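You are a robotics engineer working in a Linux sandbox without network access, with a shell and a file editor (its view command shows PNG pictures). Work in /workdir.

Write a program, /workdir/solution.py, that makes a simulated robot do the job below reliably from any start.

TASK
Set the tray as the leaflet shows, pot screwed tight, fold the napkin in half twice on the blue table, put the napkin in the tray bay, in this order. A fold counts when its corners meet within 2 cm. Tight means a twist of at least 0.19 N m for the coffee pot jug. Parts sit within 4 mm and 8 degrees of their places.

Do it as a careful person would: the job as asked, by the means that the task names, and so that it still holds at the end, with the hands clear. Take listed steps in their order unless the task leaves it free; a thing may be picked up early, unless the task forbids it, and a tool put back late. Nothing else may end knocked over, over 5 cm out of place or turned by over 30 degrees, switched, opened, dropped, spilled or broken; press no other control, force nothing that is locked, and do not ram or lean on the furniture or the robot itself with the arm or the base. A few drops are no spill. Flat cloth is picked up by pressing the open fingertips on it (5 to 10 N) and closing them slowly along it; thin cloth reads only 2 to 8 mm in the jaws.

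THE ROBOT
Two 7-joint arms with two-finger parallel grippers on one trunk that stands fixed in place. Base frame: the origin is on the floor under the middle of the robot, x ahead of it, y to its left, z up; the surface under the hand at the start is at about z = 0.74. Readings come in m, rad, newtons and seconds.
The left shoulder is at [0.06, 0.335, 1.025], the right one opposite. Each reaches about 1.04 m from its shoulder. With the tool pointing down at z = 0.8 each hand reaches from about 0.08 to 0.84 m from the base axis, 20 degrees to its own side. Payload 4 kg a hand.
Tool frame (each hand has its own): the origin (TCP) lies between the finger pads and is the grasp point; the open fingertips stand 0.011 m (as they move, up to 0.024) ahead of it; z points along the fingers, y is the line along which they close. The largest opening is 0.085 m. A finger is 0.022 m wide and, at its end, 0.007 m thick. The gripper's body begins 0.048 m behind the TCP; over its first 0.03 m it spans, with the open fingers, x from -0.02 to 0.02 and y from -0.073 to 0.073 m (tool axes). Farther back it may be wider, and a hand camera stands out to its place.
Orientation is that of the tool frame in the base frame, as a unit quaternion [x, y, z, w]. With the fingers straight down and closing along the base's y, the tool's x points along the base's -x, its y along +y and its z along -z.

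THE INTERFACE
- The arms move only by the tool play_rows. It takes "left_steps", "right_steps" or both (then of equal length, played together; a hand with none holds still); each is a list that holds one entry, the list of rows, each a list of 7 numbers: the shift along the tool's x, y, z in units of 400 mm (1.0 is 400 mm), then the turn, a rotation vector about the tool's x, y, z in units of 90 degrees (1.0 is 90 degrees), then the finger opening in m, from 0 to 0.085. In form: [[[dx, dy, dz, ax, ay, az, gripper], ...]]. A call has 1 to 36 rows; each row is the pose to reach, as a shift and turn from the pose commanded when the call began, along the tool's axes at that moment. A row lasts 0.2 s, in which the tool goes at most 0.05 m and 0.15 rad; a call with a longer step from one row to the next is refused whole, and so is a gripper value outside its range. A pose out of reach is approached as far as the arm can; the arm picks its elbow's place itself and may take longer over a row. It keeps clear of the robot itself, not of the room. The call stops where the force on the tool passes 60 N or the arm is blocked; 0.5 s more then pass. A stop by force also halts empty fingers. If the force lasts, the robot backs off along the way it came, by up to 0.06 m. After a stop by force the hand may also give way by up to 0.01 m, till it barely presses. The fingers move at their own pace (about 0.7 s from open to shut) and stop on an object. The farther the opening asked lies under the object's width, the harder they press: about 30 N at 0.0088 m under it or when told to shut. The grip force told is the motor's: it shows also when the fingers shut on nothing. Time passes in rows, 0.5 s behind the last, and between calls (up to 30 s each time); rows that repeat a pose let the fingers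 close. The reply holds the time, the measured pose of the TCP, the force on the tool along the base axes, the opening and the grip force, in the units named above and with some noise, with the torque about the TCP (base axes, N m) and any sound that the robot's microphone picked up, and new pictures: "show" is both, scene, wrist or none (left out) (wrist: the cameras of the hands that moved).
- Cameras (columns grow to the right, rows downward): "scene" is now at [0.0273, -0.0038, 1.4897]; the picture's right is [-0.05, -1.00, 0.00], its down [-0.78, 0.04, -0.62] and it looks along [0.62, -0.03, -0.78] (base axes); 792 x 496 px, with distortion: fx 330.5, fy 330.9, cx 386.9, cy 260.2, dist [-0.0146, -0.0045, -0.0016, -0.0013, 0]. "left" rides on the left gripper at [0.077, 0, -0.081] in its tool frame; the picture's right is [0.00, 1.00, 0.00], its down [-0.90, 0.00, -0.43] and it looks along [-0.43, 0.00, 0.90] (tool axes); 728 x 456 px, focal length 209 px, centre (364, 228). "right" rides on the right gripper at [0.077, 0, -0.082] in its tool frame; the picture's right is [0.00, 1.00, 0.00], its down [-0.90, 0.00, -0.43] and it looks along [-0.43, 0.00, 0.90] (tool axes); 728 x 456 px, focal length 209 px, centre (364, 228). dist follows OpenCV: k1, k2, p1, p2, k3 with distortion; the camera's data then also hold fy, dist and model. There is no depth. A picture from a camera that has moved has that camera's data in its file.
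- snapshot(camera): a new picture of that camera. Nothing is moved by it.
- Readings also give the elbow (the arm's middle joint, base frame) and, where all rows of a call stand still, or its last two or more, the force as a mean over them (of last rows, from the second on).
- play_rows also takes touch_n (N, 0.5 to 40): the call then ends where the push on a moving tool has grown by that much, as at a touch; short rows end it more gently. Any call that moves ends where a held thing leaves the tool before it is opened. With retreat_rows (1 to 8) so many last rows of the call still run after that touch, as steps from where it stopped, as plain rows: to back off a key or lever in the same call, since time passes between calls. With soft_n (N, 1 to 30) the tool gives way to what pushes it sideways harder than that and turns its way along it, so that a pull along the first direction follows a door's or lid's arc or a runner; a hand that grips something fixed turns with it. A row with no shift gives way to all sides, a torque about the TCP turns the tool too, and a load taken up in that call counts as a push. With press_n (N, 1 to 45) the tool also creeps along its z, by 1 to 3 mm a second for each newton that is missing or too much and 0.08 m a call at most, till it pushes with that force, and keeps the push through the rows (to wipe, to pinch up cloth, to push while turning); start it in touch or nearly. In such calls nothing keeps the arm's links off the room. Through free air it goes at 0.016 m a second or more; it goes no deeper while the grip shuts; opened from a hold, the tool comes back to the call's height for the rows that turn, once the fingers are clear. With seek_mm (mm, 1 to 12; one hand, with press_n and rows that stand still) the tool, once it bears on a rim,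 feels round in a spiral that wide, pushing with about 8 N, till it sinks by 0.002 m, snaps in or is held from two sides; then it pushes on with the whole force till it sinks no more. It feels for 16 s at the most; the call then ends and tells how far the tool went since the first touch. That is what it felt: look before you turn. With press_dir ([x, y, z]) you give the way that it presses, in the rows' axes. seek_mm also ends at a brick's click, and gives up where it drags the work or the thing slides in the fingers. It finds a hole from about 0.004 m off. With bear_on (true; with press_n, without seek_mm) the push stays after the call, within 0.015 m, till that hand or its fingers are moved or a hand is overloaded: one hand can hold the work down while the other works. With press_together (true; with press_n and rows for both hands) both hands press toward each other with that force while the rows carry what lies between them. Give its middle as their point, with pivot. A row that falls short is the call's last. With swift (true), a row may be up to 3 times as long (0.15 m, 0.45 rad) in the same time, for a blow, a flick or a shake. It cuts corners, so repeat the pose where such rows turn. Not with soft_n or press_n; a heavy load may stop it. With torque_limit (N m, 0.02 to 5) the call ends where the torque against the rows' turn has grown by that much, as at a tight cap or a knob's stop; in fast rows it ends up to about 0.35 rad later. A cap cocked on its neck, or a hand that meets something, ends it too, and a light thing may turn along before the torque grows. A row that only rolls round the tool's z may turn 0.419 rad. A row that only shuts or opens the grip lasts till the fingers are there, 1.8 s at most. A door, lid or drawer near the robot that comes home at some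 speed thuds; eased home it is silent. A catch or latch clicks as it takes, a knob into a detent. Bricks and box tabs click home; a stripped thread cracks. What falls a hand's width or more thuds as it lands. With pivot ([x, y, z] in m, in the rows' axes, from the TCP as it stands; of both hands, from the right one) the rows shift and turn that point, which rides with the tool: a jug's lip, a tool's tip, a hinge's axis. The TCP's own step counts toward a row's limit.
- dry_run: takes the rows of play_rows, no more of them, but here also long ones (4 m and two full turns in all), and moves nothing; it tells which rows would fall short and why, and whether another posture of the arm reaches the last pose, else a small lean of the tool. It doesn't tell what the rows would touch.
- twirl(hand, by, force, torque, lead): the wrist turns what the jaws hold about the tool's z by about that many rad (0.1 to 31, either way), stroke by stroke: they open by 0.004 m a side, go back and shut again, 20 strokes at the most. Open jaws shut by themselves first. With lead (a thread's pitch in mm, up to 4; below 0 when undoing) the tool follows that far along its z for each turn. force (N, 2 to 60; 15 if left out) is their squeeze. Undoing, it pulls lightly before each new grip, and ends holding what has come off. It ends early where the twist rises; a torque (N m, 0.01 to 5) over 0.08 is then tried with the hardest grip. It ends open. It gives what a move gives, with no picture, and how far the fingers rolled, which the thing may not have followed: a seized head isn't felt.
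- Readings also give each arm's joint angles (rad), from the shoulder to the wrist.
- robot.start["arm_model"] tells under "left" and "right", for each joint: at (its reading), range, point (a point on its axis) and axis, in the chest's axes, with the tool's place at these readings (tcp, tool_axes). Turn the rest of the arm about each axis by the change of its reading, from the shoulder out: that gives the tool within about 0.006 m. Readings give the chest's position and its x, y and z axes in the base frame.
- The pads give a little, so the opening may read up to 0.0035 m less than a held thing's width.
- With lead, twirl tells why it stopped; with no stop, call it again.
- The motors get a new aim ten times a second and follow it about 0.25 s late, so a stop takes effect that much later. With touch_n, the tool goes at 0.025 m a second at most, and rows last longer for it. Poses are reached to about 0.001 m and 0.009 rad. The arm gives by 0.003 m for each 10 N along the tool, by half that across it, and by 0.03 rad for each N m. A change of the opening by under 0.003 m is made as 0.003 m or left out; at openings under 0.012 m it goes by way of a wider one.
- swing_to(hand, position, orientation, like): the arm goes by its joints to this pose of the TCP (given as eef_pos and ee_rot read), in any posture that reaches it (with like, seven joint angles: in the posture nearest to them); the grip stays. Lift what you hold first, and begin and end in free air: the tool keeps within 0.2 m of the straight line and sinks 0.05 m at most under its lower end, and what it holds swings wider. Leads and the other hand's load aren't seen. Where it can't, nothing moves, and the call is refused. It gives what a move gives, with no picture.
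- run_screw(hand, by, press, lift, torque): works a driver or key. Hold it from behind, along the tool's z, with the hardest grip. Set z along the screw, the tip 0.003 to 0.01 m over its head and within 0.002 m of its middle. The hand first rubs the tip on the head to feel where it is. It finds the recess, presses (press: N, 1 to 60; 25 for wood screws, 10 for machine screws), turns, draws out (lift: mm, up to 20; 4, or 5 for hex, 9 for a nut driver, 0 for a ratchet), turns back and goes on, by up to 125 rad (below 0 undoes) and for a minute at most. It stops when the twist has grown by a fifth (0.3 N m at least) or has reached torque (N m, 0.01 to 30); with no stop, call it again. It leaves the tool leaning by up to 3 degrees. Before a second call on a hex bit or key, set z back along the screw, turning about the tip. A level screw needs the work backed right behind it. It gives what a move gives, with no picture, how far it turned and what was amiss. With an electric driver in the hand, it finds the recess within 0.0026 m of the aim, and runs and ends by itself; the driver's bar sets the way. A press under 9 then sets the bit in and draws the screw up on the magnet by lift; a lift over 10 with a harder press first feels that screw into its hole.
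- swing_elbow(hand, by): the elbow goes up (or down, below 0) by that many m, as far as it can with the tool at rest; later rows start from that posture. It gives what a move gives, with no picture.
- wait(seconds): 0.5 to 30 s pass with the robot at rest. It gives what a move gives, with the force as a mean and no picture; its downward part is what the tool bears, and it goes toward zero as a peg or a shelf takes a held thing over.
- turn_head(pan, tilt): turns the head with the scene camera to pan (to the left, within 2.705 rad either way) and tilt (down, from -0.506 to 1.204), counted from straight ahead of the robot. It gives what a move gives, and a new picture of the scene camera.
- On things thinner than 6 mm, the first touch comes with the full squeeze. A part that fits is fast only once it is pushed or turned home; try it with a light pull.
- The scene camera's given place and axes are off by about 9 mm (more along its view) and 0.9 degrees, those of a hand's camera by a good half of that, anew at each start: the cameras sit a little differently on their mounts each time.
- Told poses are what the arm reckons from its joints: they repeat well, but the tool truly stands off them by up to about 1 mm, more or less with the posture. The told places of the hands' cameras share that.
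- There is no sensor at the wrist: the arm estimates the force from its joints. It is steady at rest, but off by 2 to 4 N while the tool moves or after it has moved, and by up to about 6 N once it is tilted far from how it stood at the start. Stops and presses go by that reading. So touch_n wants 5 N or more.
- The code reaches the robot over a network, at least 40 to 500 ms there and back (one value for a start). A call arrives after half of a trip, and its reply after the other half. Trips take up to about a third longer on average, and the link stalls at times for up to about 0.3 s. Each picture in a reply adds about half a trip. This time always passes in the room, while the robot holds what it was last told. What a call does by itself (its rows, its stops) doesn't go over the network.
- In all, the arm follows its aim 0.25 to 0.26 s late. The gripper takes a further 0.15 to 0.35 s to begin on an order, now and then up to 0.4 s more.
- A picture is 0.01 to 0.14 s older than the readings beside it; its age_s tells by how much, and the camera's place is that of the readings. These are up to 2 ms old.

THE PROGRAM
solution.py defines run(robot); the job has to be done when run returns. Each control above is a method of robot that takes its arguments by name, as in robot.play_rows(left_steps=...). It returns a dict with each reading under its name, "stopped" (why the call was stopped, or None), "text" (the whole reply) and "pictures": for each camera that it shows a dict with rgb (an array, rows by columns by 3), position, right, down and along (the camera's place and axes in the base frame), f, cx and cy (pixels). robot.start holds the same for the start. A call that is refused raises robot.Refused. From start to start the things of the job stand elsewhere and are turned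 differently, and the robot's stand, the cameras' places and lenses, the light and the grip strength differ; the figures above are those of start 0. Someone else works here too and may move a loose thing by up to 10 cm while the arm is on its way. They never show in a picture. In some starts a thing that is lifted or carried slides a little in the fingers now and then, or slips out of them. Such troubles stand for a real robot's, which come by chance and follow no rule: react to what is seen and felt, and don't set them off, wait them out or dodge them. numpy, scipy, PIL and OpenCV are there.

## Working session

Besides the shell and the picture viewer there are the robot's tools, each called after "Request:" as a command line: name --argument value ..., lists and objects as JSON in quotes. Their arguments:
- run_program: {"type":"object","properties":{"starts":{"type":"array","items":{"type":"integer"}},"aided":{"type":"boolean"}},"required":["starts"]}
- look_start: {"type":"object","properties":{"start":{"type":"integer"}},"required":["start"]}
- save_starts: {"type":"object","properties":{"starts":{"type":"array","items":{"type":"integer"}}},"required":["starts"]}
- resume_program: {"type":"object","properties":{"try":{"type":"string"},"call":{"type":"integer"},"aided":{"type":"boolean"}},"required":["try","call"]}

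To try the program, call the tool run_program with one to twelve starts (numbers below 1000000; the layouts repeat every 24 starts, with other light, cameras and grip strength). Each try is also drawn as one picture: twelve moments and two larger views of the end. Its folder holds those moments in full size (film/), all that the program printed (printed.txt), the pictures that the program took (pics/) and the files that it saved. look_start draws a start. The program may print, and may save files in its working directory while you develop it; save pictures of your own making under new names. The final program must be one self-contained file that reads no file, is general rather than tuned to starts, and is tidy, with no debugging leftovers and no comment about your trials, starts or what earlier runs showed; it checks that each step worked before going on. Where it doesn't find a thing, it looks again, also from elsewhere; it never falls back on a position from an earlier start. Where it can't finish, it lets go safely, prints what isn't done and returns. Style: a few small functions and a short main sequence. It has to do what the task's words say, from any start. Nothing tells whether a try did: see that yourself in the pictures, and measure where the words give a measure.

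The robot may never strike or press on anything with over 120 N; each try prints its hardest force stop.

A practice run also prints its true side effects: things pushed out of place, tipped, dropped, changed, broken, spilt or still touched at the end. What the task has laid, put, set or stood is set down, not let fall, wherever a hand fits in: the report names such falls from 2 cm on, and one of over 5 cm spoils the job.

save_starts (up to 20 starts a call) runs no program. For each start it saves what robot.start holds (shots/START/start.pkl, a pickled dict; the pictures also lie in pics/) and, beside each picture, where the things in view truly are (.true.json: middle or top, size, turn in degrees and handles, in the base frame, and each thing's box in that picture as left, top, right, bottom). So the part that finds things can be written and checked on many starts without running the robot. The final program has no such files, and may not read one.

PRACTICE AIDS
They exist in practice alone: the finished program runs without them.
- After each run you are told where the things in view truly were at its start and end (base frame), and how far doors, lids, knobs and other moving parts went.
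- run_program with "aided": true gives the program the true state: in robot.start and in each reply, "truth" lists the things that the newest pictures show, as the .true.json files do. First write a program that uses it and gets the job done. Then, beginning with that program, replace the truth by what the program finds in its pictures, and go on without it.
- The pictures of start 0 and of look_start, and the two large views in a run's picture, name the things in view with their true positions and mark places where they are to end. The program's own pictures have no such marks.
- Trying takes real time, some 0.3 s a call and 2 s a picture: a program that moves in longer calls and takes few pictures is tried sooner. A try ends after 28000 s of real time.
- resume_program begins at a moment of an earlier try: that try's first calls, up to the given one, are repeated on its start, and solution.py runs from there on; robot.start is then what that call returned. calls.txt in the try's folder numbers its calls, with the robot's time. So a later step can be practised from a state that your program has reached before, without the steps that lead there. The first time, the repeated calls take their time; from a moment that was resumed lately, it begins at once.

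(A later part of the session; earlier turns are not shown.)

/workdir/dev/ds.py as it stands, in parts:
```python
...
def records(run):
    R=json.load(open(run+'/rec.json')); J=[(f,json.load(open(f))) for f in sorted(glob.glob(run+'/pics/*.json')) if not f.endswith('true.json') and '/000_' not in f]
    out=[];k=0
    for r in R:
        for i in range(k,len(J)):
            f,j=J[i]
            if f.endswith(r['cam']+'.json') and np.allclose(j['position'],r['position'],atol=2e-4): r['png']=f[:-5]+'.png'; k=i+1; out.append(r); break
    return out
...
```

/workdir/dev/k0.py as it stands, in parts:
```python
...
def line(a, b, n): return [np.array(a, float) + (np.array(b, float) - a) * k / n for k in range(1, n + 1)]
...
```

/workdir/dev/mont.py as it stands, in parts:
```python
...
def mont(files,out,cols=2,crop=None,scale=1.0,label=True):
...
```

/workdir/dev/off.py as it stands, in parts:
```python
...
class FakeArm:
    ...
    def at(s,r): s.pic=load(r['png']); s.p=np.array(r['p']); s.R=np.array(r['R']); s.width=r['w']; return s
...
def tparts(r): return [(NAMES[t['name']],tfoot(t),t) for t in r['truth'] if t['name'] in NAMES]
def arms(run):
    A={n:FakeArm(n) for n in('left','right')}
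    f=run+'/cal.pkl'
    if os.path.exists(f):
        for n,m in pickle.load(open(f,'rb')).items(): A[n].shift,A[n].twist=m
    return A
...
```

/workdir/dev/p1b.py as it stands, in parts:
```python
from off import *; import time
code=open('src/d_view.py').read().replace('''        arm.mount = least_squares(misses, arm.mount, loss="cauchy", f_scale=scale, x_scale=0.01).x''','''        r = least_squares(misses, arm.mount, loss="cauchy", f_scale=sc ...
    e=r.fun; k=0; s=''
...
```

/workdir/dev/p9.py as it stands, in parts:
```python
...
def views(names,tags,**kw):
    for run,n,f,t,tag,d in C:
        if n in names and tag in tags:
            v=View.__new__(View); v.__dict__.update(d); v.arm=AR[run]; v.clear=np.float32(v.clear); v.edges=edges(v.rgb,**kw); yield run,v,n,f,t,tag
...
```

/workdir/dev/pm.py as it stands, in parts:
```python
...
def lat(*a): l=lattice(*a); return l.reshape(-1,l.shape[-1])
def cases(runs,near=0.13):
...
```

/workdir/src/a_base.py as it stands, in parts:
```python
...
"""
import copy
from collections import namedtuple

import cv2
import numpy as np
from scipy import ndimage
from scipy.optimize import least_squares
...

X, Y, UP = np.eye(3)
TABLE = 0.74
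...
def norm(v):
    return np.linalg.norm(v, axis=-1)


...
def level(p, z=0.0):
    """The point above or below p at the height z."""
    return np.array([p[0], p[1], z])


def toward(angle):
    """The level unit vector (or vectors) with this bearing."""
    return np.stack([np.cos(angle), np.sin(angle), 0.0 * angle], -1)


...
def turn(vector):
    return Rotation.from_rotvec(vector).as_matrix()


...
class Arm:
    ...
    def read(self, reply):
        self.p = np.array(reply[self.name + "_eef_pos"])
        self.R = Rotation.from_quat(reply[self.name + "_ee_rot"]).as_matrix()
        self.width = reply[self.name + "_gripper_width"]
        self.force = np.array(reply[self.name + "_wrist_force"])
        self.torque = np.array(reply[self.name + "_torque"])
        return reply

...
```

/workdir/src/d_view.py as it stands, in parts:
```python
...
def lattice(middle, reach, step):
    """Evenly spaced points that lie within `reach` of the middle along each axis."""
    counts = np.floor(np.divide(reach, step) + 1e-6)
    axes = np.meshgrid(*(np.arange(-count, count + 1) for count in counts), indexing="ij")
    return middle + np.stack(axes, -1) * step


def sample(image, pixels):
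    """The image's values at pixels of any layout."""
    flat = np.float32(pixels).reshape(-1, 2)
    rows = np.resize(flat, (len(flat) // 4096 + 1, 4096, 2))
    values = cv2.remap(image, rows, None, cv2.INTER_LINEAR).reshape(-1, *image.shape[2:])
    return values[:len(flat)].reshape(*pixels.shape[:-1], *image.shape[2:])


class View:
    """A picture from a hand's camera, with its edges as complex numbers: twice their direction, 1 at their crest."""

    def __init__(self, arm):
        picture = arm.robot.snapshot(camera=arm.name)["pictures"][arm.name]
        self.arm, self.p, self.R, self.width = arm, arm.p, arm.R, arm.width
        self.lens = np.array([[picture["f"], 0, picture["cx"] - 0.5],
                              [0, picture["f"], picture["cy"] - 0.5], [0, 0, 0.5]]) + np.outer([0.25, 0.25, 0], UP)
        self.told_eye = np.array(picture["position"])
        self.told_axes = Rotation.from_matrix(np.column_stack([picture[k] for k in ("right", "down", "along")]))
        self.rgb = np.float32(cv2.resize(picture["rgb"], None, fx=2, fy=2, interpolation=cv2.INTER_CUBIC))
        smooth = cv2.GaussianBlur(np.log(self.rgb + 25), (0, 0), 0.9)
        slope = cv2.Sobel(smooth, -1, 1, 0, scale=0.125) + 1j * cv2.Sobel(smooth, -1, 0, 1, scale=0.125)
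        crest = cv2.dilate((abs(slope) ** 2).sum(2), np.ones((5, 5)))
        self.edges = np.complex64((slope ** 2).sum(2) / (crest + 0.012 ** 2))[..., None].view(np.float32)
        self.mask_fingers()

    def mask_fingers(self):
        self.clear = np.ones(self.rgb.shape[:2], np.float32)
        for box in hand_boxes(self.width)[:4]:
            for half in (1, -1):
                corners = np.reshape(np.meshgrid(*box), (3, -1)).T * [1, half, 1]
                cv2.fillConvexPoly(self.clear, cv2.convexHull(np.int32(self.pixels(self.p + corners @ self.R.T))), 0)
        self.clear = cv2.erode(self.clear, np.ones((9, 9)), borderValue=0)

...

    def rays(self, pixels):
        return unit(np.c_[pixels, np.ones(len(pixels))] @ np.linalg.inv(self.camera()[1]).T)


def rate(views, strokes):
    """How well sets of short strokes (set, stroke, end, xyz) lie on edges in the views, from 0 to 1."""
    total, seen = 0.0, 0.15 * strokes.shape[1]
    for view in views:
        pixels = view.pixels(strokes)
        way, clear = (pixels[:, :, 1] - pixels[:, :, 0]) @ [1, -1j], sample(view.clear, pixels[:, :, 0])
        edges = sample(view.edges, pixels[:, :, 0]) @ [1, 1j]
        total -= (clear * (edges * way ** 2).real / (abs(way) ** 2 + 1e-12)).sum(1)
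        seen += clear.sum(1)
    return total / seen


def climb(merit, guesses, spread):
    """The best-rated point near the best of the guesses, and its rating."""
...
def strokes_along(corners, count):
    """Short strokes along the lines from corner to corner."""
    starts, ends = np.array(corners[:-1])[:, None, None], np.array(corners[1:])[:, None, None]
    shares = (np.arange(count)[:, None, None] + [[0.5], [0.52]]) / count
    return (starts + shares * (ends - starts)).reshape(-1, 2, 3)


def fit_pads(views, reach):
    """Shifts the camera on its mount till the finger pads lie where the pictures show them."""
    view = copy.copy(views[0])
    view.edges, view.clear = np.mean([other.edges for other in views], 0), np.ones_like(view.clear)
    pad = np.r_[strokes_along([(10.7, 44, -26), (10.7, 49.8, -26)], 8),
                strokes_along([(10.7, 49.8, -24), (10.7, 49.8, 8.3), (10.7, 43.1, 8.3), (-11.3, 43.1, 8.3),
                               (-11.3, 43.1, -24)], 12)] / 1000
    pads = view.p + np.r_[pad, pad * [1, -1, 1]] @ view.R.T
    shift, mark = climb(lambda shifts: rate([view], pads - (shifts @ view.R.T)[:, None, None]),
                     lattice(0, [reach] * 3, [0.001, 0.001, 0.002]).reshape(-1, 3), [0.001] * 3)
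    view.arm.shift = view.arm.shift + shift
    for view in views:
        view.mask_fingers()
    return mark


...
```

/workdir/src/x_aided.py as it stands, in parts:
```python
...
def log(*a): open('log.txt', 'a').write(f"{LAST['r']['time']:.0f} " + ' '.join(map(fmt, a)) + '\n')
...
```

```bash
cd /workdir; cat > src/b_kinds.py <<'EOF'
# ---------------------------------------------------------------- the things

# A part's size; the width, the height of the pads' lowest corner, the squeeze and the least lean of its grip;
# the heights it may stand at; its circular edges (radius, height in mm) and how far they show in grey;
# a circle on it and that circle's tint (brightness, redness and blueness, as logs against the table's).
Kind = namedtuple("Kind", "name radius height width low squeeze lean stands circles grey patch tint")
KINDS = [
    Kind("boiler", 0.036, 0.064, 0.054, 0.0435, 0.010, 0.3, [0.74],
         [(20.8, 64), (23.5, 64), (27, 56), (35, 12), (19.8, 4)], 1.0, (8, 64), (-0.7, 0.24, -0.24)),
    Kind("funnel", 0.023, 0.049, 0.046, 0.0435, 0.005, 0.2, [0.7545, 0.74],
         [(16.6, 49), (23, 49)], 1.0, (8, 49), (-0.5, 0.41, -0.26)),
    Kind("gasket", 0.023, 0.006, 0.046, 0.001, 0.005, 0.2, [0.759, 0.74],
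         [(22.8, 6), (22.8, 2), (16.8, 6)], 1.0, (8, 6), (0.41, 0.19, -0.17)),
    Kind("jug", 0.037, 0.070, 0.073, 0.055, 0.010, 0.2, [0.74],
         [(35, 70), (33.6, 70), (36, 70), (27, 21), (4.5, 58)], 0.4, (28, 70), (-1.15, 1.37, -0.31)),
    Kind("pot lid", 0.036, 0.034, 0.016, 0.019, 0.010, 0.2, [0.74],
         [(36, 8), (9, 31.5), (7, 34.5)], 1.0, (28, 10), (-0.03, 0.23, -0.2)),
    Kind("sugar bowl", 0.025, 0.036, 0.050, 0.012, 0.006, 0.3, [0.74],
         [(19.5, 36), (23, 36), (19.5, 27), (24.5, 26)], 0.0, (8, 30), (0.47, 0.2, -0.18)),
    Kind("bowl lid", 0.023, 0.030, 0.016, 0.017, 0.008, 0.3, [0.74],
         [(23, 8.5), (8.5, 27), (5, 30)], 0.4, (19, 10), (-0.14, -0.13, 0.22)),
    Kind("cup", 0.025, 0.044, 0.049, 0.028, 0.006, 0.3, [0.74],
         [(24.8, 44), (21, 44), (13.5, 4)], 1.0, (8, 44), (-0.18, 0.25, -0.24)),
]
RINGS = np.array([[0.0525, 0.1375, 0], [0.068, 0.063, 0], [-0.0615, 0.148, 0], [-0.0615, 0.068, 0]])
TRAY_FLOOR = 0.7455
HEADINGS = np.radians(np.arange(-110, 111, 10))
SURVEY = [
    [(0.45, 0.45, 1.00, 0.3, 0.25), (0.45, -0.50, 1.00, -0.3, 0.25)],
    [(0.45, 0.35, 1.00, -0.9, 0.1), (0.45, -0.15, 1.00, 0.0, 0.2)],
    [(0.62, 0.42, 0.98, 0.0, 0.5), (0.62, -0.05, 0.98, 0.9, 0.45)],
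    [(0.62, 0.25, 0.98, -0.7, 0.45), (0.64, -0.28, 0.95, 0.0, 0.5)],
    [(0.50, 0.45, 0.97, 0.8, 0.2), (0.58, -0.33, 0.97, -0.8, 0.1)],
]
POSTURE = [-0.3, 0.8, -1.0, 1.5, 0.8, 1.0, -0.7]


class Part:
    def __init__(self, kind, foot, handle=None):
        self.kind, self.foot, self.handle = kind, foot, handle


EOF
python - <<'EOF'
s=open('src/d_view.py').read()
a=s.index('        smooth = cv2.GaussianBlur'); b=s.index('        self.mask_fingers()')
s=s[:a]+'        self.edges = functools.cache(lambda grey: edges_of(self.rgb, grey))\n'+s[b:]
s=s.replace('''class View:
    """A picture from a hand's camera, with its edges as complex numbers: twice their direction, 1 at their crest."""
''','''def edges_of(rgb, grey):
    """Edges as complex numbers (in two layers) with twice their direction and a size near 1 along their crests."""
    logs = np.log(rgb + 25)
    smooth = cv2.GaussianBlur(logs - (1 - grey) * logs.mean(2, keepdims=True), (0, 0), 0.9)
    slope = cv2.Sobel(smooth, -1, 1, 0, scale=0.125) + 1j * cv2.Sobel(smooth, -1, 0, 1, scale=0.125)
    crest = cv2.dilate((abs(slope) ** 2).sum(2), np.ones((5, 5)))
    return np.complex64((slope ** 2).sum(2) / (crest + (0.006 * (1 + grey)) ** 2))[..., None].view(np.float32)


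class View:
    """A picture from a hand's camera, doubled in size."""
''')
s=s.replace('def rate(views, strokes):','def rate(views, strokes, grey=1.0):').replace('sample(view.edges, ','sample(view.edges(grey), ')
s=s.replace('''    view.edges, view.clear = np.mean([other.edges for other in views], 0), np.ones_like(view.clear)
''','''    view.edges = functools.cache(lambda grey: np.mean([other.edges(grey) for other in views], 0))
    view.clear = np.ones_like(view.clear)
''')
s=s.replace('''    def rays(self, pixels):''','''    @functools.cached_property
    def tints(self):
        """Brightness, redness and blueness of each pixel, as logs against the table, the bluest wide surface."""
        logs = np.log(self.rgb + 10)
        some = logs[:520:4, ::4].reshape(-1, 3)
        blueness = np.where(some[:, 2] > 4.2, some[:, 2] - some[:, 0], -1)
        table = np.median(some[blueness >= np.quantile(blueness, 0.75)], 0)
        return (logs - table) @ np.float32([[1 / 3, 1, 0], [1 / 3, -1, -1], [1 / 3, 0, 1]])

    def rays(self, pixels):''')
s+='''# ---------------------------------------------------------------- finding parts

def circle_strokes(circles, count=32):
    angles = np.arange(count)[:, None] * 2 * np.pi / count + [0, 0.02]
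    return np.concatenate([radius * toward(angles + i) + z * UP for i, (radius, z) in enumerate(circles)]) / 1000


def circle_votes(views, radius, cells, grey):
    """For each of the level cells, how well a circle around it shows in the views."""
    edges, seen, cell = 0.0, 1.0, norm(cells[0, 1] - cells[0, 0])
    for view in views:
        pixels = view.pixels(cells)
        clear = sample(view.clear, pixels)
        edges, seen = edges + clear * (edges_of(sample(view.rgb, pixels), grey) @ [1, 1j]), seen + clear
    spokes = lattice(0, [radius + 2 * cell] * 2, cell) @ [1j, 1]
    ring = np.exp(-((abs(spokes) - radius) / cell) ** 2 - 2j * np.angle(spokes))
    return signal.fftconvolve(edges / seen, ring / abs(ring).sum(), "same").real


def tint_at(views, points):
    """The usual tint of these points in the views that show them."""
    tints = [np.median(sample(view.tints, view.pixels(points)), 0) for view in views
             if sample(view.clear, view.pixels(points)).mean() > 0.8]
    return np.median(tints, 0) if tints else np.zeros(3)


def sightings(views, kind, middle, reach):
    """The most likely places of such a part within reach of the middle, each with its rating."""
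    (radius, height), strokes, found = kind.circles[0], circle_strokes(kind.circles), []
    for z in kind.stands:
        cells = lattice(level(middle, z + height / 1000), (*reach, 0), 0.0015)[:, :, 0]
        votes = circle_votes(views, radius / 1000, cells, kind.grey)
        votes[votes < ndimage.maximum_filter(votes, 15)] = 0
        for cell in cells.reshape(-1, 3)[np.argsort(-votes, None)[:10]]:
            feet = lattice(level(cell, z), (0.002, 0.002, 0), 0.001).reshape(-1, 3)
            marks = rate(views, feet[:, None, None] + strokes, kind.grey)
            foot = feet[marks.argmax()]
            off_tint = tint_at(views, foot + circle_strokes([kind.patch])[:, 0]) - kind.tint
            found.append((marks.max() - 0.6 * norm(off_tint * [0.3, 1, 1]) / (1 + abs(kind.tint[1])), foot, marks.max()))
    return found


'''
open('src/d_view.py','w').write(s)
s=open('src/a_base.py').read().replace('import copy\n','import copy\nimport functools\n').replace('from scipy import ndimage','from scipy import ndimage, signal')
open('src/a_base.py','w').write(s)
EOF
cat > dev/p12.py <<'EOF'
from pm import *; import time
for run in RUNS[4+int(sys.argv[1])::2]:
    A=arms(run); R=[r for r in records(run) if r['tag']=='survey']; P={}
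    for r in R:
        for n,f,t in tparts(r): P[n,round(f[0],2),round(f[1],2)]=f
    V=[View(A[r['cam']].at(r)) for r in R if r['cam']=='right' or sys.argv[2]=='both']; s=run[5:]; t=time.time()
    for k in KINDS:
        S=sightings(V,k,np.array([0.68,-0.2,0]),(0.32,0.58)); T=[f for key,f in P.items() if key[0]==k.name]
        good=[max([x for x in S if norm(x[1]-f)<0.005],key=lambda x:x[0],default=(-1,0,-1)) for f in T]; bad=max([x for x in S if min(norm((x[1]-f)[:2]) for f in T)>0.005],key=lambda x:x[0])
        w=[key[0][:3] for key,f in P.items() if norm((f-bad[1])[:2])<0.02]; g=min(good,key=lambda x:x[0])
        s+=f" | {k.name[:3]} {g[0]*100:.0f}/{g[2]*100:.0f} {bad[0]*100:.0f}/{bad[2]*100:.0f}{w[0] if w else '   '}"
    print(s,round(time.time()-t),flush=True)
EOF
export OMP_NUM_THREADS=1 OPENBLAS_NUM_THREADS=1; (python dev/p12.py 0 r > v/o0.txt & python dev/p12.py 1 r > v/o1.txt; wait); cat v/o0.txt v/o1.txt
```

```text
039_start0 | boi 27/27 8/12    | fun 63/64 19/27cup | gas 50/51 22/25sug | jug 36/46 -9/12    | pot 46/48 1/11cup | sug 37/38 25/26gas | bow 47/49 1/12sug | cup 48/50 10/20sug 5
039_start13 | boi 24/28 9/19fun | fun 67/67 28/35cup | gas 53/54 27/29sug | jug 46/48 -6/15    | pot 48/49 9/20cup | sug 39/41 27/29gas | bow 49/51 5/15sug | cup 56/57 14/16fun 5
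039_start3 | boi 26/29 11/20fun | fun 63/64 27/28fun | gas 51/53 34/36sug | jug 46/50 -1/20    | pot 49/51 9/20boi | sug 47/48 23/24gas | bow 50/51 -0/15sug | cup 30/32 14/22sug 5
040_start1 | boi 22/23 8/16fun | fun 52/53 15/22cup | gas 30/33 17/20sug | jug 33/41 -14/8    | pot 46/48 -2/11cup | sug 29/32 16/20gas | bow 39/41 -24/13    | cup 43/45 7/11sug 5
040_start12 | boi 23/26 5/14fun | fun 62/62 16/23cup | gas 49/51 20/22sug | jug 36/44 -12/9    | pot 42/44 2/8jug | sug 40/41 17/19gas | bow 51/52 -10/7cup | cup 38/40 3/13sug 5
040_start15 | boi 25/29 7/16fun | fun 62/63 20/27cup | gas 42/43 17/18gas | jug 33/40 -13/8    | pot 45/47 10/13gas | sug 36/37 21/22gas | bow 43/45 -8/9cup | cup 46/46 5/14sug 5
040_start17 | boi 25/27 13/22cup | fun 57/57 30/37cup | gas 48/50 26/28sug | jug 44/46 -8/13    | pot 49/51 5/15cup | sug 36/38 26/27gas | bow 45/46 3/16sug | cup 47/49 10/18sug 5
040_start5 | boi 32/33 12/20fun | fun 58/59 32/39cup | gas 34/37 29/31sug | jug 27/40 -10/11    | pot 49/50 6/14jug | sug 35/37 20/30cup | bow 46/47 8/15sug | cup 50/51 10/13boi 5
040_start7 | boi 19/23 6/11gas | fun 53/54 13/21cup | gas 42/44 15/18sug | jug 39/41 -15/7    | pot 40/42 -0/11cup | sug 30/31 17/18gas | bow 40/42 2/10sug | cup 39/40 7/9    5
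039_start10 | boi 23/26 5/15cup | fun 55/55 16/17fun | gas 34/37 16/19sug | jug 40/41 -10/11    | pot 40/41 5/10boi | sug 35/37 17/18gas | bow 37/39 -7/11cup | cup 23/24 5/9fun 5
039_start2 | boi 26/28 7/15cup | fun 58/59 20/28cup | gas 42/44 22/23sug | jug 38/40 -12/10    | pot 47/48 -2/12jug | sug 32/34 29/32gas | bow 46/47 -8/12    | cup 40/41 9/20sug 5
039_start9 | boi 23/26 7/11    | fun 61/62 19/20fun | gas 45/46 24/26sug | jug 39/43 -11/10    | pot 46/47 10/23sug | sug 35/37 22/23gas | bow 44/48 7/14sug | cup 43/44 10/19fun 5
040_start11 | boi 24/25 6/14cup | fun 62/62 23/24fun | gas 50/52 26/29sug | jug 38/43 -7/14    | pot 48/48 3/14boi | sug 31/33 21/22gas | bow 49/50 -10/8cup | cup 49/51 7/13    5bash:  7501 Killed                     python dev/p12.py 1 r > v/o1.txt
```

```bash
cd /workdir; python - <<'EOF'
s=open('src/d_view.py').read()
s=s.replace("        self.edges = functools.cache(lambda grey: edges_of(self.rgb, grey))\n","        self.known_edges = {}\n")
s=s.replace('''    @functools.cached_property
    def tints(self):
        """Brightness, redness and blueness of each pixel, as logs against the table, the bluest wide surface."""
        logs = np.log(self.rgb + 10)
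        some = logs[:520:4, ::4].reshape(-1, 3)
        blueness = np.where(some[:, 2] > 4.2, some[:, 2] - some[:, 0], -1)
        table = np.median(some[blueness >= np.quantile(blueness, 0.75)], 0)
        return (logs - table) @ np.float32([[1 / 3, 1, 0], [1 / 3, -1, -1], [1 / 3, 0, 1]])
''','''    def edges(self, grey):
        if grey not in self.known_edges:
            self.known_edges[grey] = edges_of(self.rgb, grey)
        return self.known_edges[grey]

    def tints(self, points):
        """Brightness, redness and blueness at the points, as logs against the table's; NaN where hidden."""
        pixels = self.pixels(points)
        tints = (np.log(sample(self.rgb, pixels) + 10) - self.table) @ [[1 / 3, 1, 0], [1 / 3, -1, -1], [1 / 3, 0, 1]]
        return np.where(sample(self.clear, pixels)[..., None] > 0.9, tints, np.nan)
''')
s=s.replace('''        self.known_edges = {}
''','''        logs = np.log(self.rgb[:520:4, ::4].reshape(-1, 3) + 10)
        blueness = np.where(logs[:, 2] > 4.2, logs[:, 2] - logs[:, 0], -1)
        self.table, self.known_edges = np.median(logs[blueness >= np.quantile(blueness, 0.8)], 0), {}
''')
s=s.replace('''    view.edges = functools.cache(lambda grey: np.mean([other.edges(grey) for other in views], 0))
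    view.clear = np.ones_like(view.clear)
''','''    view.clear, view.known_edges = np.ones_like(view.clear), {1: np.mean([other.edges(1) for other in views], 0)}
''')
a=s.index('    tints = [np.median(sample(view.tints'); b=s.index('def sightings')
s=s[:a]+'''    tints = np.median([view.tints(points) for view in views], 1)
    return np.nan_to_num(np.nanmedian(tints, 0))


'''+s[b:]
open('src/d_view.py','w').write(s)
s=open('src/a_base.py').read().replace('import functools\n','import warnings\n').replace("X, Y, UP = np.eye(3)",'warnings.filterwarnings("ignore", "All-NaN")\n\nX, Y, UP = np.eye(3)')
open('src/a_base.py','w').write(s)
EOF
cat > dev/p13.py <<'EOF'
from pm import *; import time
ims=[]
for run in [RUNS[k] for k in(5,7,10,11,15,20)]:
    A=arms(run); R=[r for r in records(run) if r['tag']=='survey']
    V=[View(A[r['cam']].at(r)) for r in R]
    cells=lattice(np.array([0.7,0,TABLE]),(0.42,0.9,0),0.003)[:,:,0]
    T=np.array([v.tints(cells) for v in V]); n=(~np.isnan(T[...,0])).sum(0); d=norm(T*[0.25,1,1]); tab=(d<0.15).sum(0)
    med=np.nan_to_num(np.nanmedian(T,0)); rgb=np.exp(med[...,:1]+np.dstack([med[...,2],0*n,med[...,1]]))*[150,130,110]
    nr=(~np.isnan(T[1::2,...,0])).sum(0)
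    ims+=[np.uint8(rgb.clip(0,255))[::-1,::-1],np.uint8(np.dstack([(tab>0)*255,(tab>=0.5*n)*(n>0)*255,nr*50]))[::-1,::-1]]
mont(ims,'v/m.png',2)
EOF
rm -f v/m.png; python dev/p13.py
```

```text
(no output)
```

View /workdir/v/m.png

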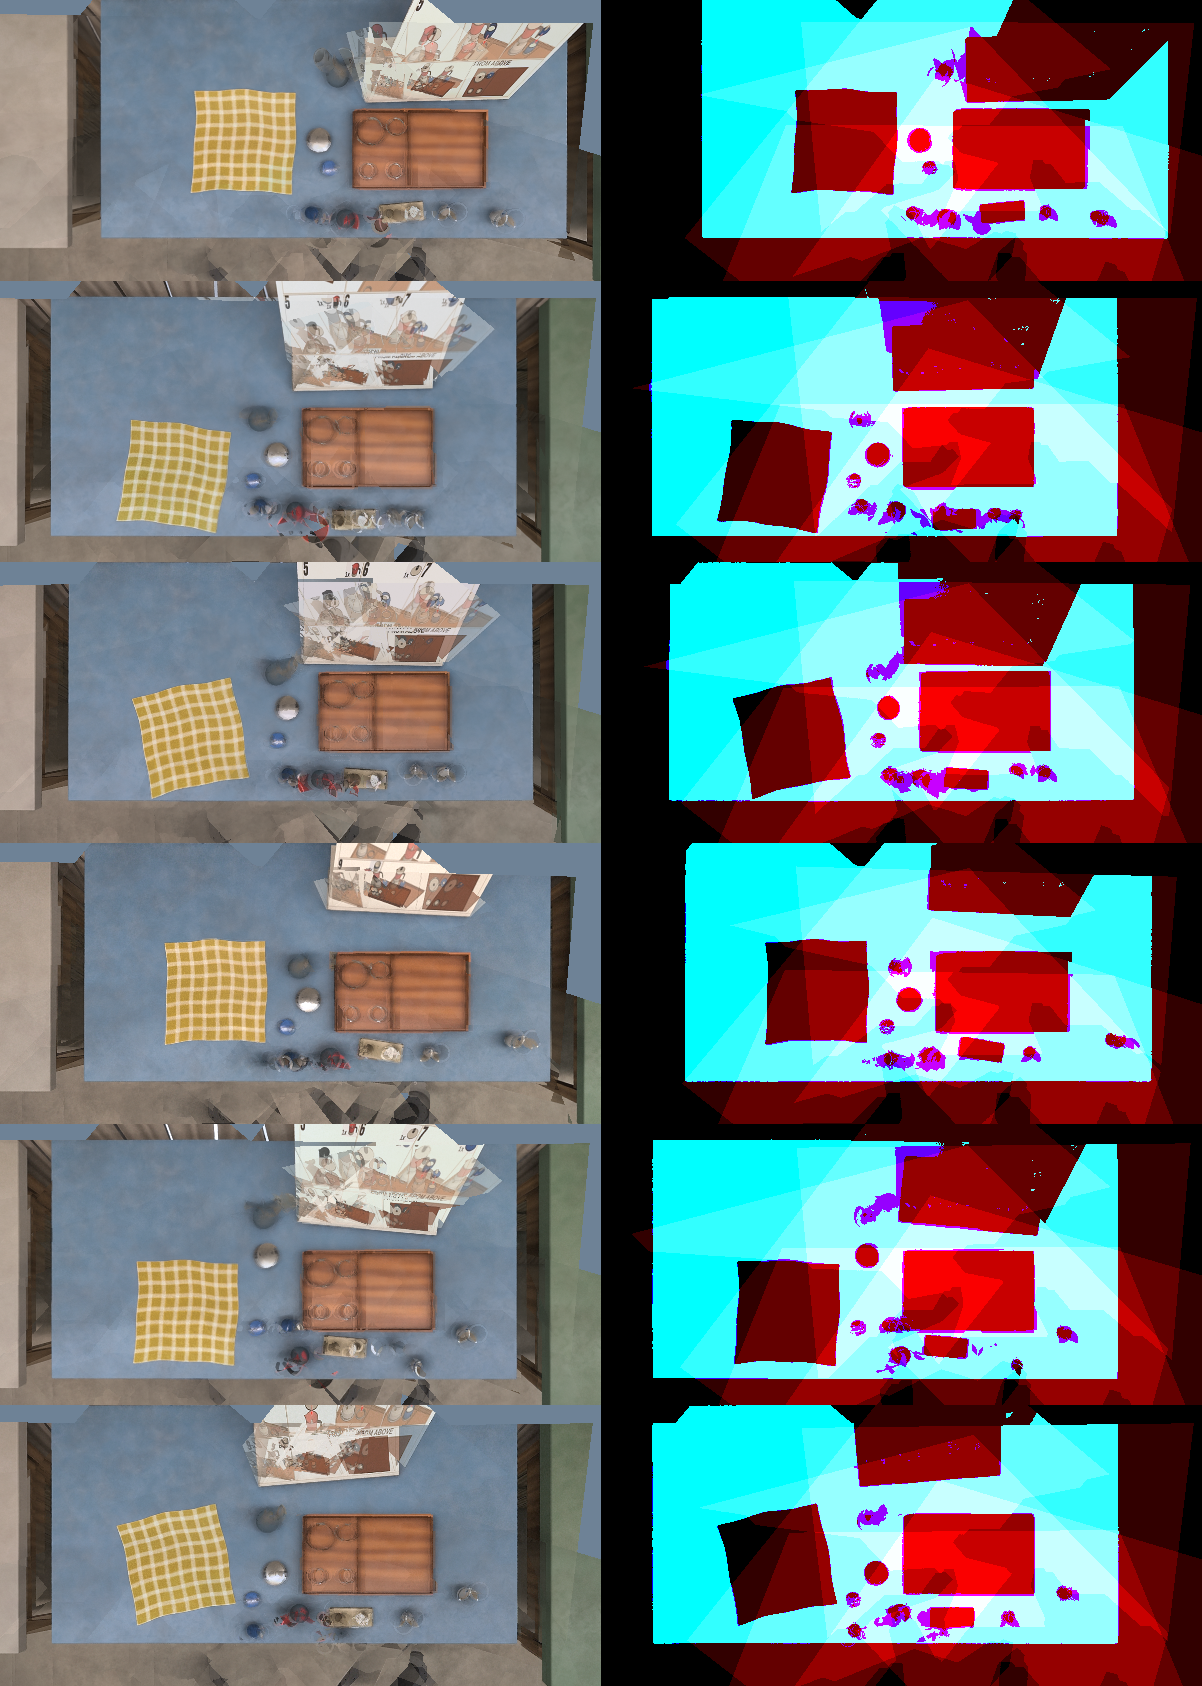

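```bash
cd /workdir; cat > dev/p14.py <<'EOF'
from pm import *
from scipy.optimize import minimize
D=[]; imgs=[]; tube=[]
for run in RUNS[4:22:2]:
    A=arms(run); R=records(run); tr=level([t for r in R for t in r['truth'] if t['name']=='coffee tray'][0]['centre'])
    V=[View(A['right'].at(r)) for r in R if r['cam']=='right' and r['tag']=='survey'][1:]
    row=[]
    for k,(ri,ro) in enumerate([(37,42.5),(22.5,26.5),(19,23.3),(19,23.3)]):
        f=lambda P:rate(V,np.array([tr+RINGS[k]+[p[0],p[1],0]+circle_strokes([(ri+p[3]*1e3,750+p[2]*1e3),(ro+p[4]*1e3,750+p[2]*1e3)]) for p in P]))
        p,s=climb(f,lat(np.zeros(5),[.003,.003,0,0,0],[.001]*5),np.array([.0007,.0007,.001,.0005,.0005])); row.append(np.r_[p*1e3,s])
    D.append(row)
    # rim lines: profile across
    prof=[]
    for z in (0.76,):
        xs=np.arange(-125,126)/1e3; a=rate(V,np.array([strokes_along([tr+[x,-0.17,z],tr+[x,0.17,z]],30) for x in xs]))
        ys=np.arange(-205,206)/1e3; b=rate(V,np.array([strokes_along([tr+[-0.1,y,z],tr+[0.1,y,z]],30) for y in ys]))
    imgs.append(np.r_[a,b])
    r=[r for r in R if r['tag']=='find gasket'][0]; v=View(A['right'].at(r)); t=[t for r in R for t in r['truth'] if t['name']=='funnel rest'][0]; c=level(t['centre'])-0.035*toward(np.radians(t['yaw']))
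    p,s=climb(lambda P:rate([v],np.array([c+[p[0],p[1],0]+circle_strokes([(9+p[2]*1e3,779),(14+p[3]*1e3,779)]) for p in P])),lat(np.zeros(4),[.003,.003,0.002,0.002],[.001]*4),np.array([.0005]*4)); tube.append(np.r_[p*1e3,s,tint_at([v],c+circle_strokes([(12,779)])[:,0]),tint_at([v],c+circle_strokes([(3,779)])[:,0])])
np.set_printoptions(precision=2,suppress=True,linewidth=200)
D=np.array(D); print(D.mean(0)); print((D-D.mean(1,keepdims=True)).std(0))
m=np.mean(imgs,0); g=np.r_[np.arange(-125,126),np.arange(-205,206)]; print([(int(g[i]),round(float(m[i]),2)) for i in range(1,len(m)-1) if m[i]>=m[i-1] and m[i]>m[i+1] and m[i]>0.15])
print(np.array(tube))
EOF
time python dev/p14.py
cat > dev/p15.py <<'EOF'
from pm import *
acc={z:[] for z in(58,62,66,70)}; ims=[]
for run,r,v,n,f,t,tag in cases(RUNS[4:22]):
    if n!='jug' or tag=='held' or t['tilt']>2: continue
    p,s=climb(lambda P:rate([v],(f+P)[:,None,None]+circle_strokes(KINDS[3].circles),0.4),lat(np.zeros(3),[.002,.002,0],[.001]*3),np.array([.0005,.0005,0]))
    g=lattice(np.zeros(3),(0.08,0.035,0),0.0004)[:,:,0]@turn(np.radians(t['yaw'])*UP).T
    for z in acc: px=v.pixels(f+p+g+z/1e3*UP); acc[z].append(np.where(sample(v.clear,px)[...,None]>0.5,sample(v.rgb,px),np.nan))
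for z in acc:
    im=cv2.resize(np.uint8(np.nanmean(acc[z],0)[:,:,::-1]*1.5),None,fx=2,fy=2)
    for x in range(-80,81,10): cv2.putText(im,f'-{x}',(150,int((x+80)*5)+4),0,0.35,(0,255,0),1)
    for y in range(-30,31,5): cv2.line(im,(int(176+y*5),640),(int(176+y*5),650),(0,255,0),1); cv2.line(im,(int(176+y*5),210),(int(176+y*5),215),(0,255,0),1)
    ims.append(im)
print(len(acc[58])); mont(ims,'v/m.png',4)
EOF
rm -f v/m.png; python dev/p15.py
```

```text
[[-0.84  0.21  2.03  0.04 -0.6   0.58]
 [-2.53 -0.4   1.25  0.21 -0.1   0.55]
 [-0.67 -0.39  1.16  0.72  0.73  0.69]
 [-0.64 -0.35  1.07  0.68  0.8   0.7 ]]
[[0.19 0.24 1.09 0.44 0.58 0.04]
 [0.26 0.2  0.77 0.32 0.23 0.03]
 [0.16 0.14 0.48 0.21 0.2  0.01]
 [0.18 0.16 0.48 0.19 0.22 0.02]]
[(-120, 0.16), (-115, 0.66), (-110, 0.54), (-42, 0.16), (-19, 0.18), (1, 0.26), (13, 0.19), (16, 0.19), (95, 0.31), (104, 0.34), (109, 0.54), (114, 0.68), (123, 0.2), (-203, 0.16), (-195, 0.62), (-189, 0.52), (-186, 0.23), (-182, 0.29), (-179, 0.3), (-174, 0.28), (15, 0.23), (20, 0.19), (25, 0.5), (30, 0.53), (38, 0.16), (177, 0.22), (179, 0.21), (181, 0.19), (188, 0.5), (194, 0.6), (203, 0.26)]
[[ 0.59 -0.32  1.28  2.17  0.69  0.39  0.22 -0.27 -1.26  0.29 -0.44]
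 [-0.83 -0.83  1.13  2.15  0.65  0.31  0.21 -0.26 -1.16  0.25 -0.33]
 [ 2.06  0.47  1.96 -2.8   0.56  0.    0.    0.    0.    0.    0.  ]
 [-0.41  1.28  1.33  2.09  0.59  0.24  0.24 -0.28 -1.41  0.3  -0.45]
 [-1.04 -0.24  1.33  1.98  0.64  0.32  0.23 -0.28 -1.36  0.28 -0.44]
 [ 0.39 -1.45  1.28  2.03  0.66  0.29  0.24 -0.28 -1.26  0.29 -0.41]
 [ 1.36  0.31  0.37  2.14  0.6   0.    0.    0.    0.    0.    0.  ]
 [ 1.03  0.43  0.95  2.07  0.68  0.31  0.22 -0.28 -1.39  0.29 -0.43]
 [ 0.09 -0.15  1.4   2.06  0.61  0.36  0.21 -0.28 -1.22  0.28 -0.43]]
18
real	0m11.518s
user	0m11.257s
sys	0m0.453s
```

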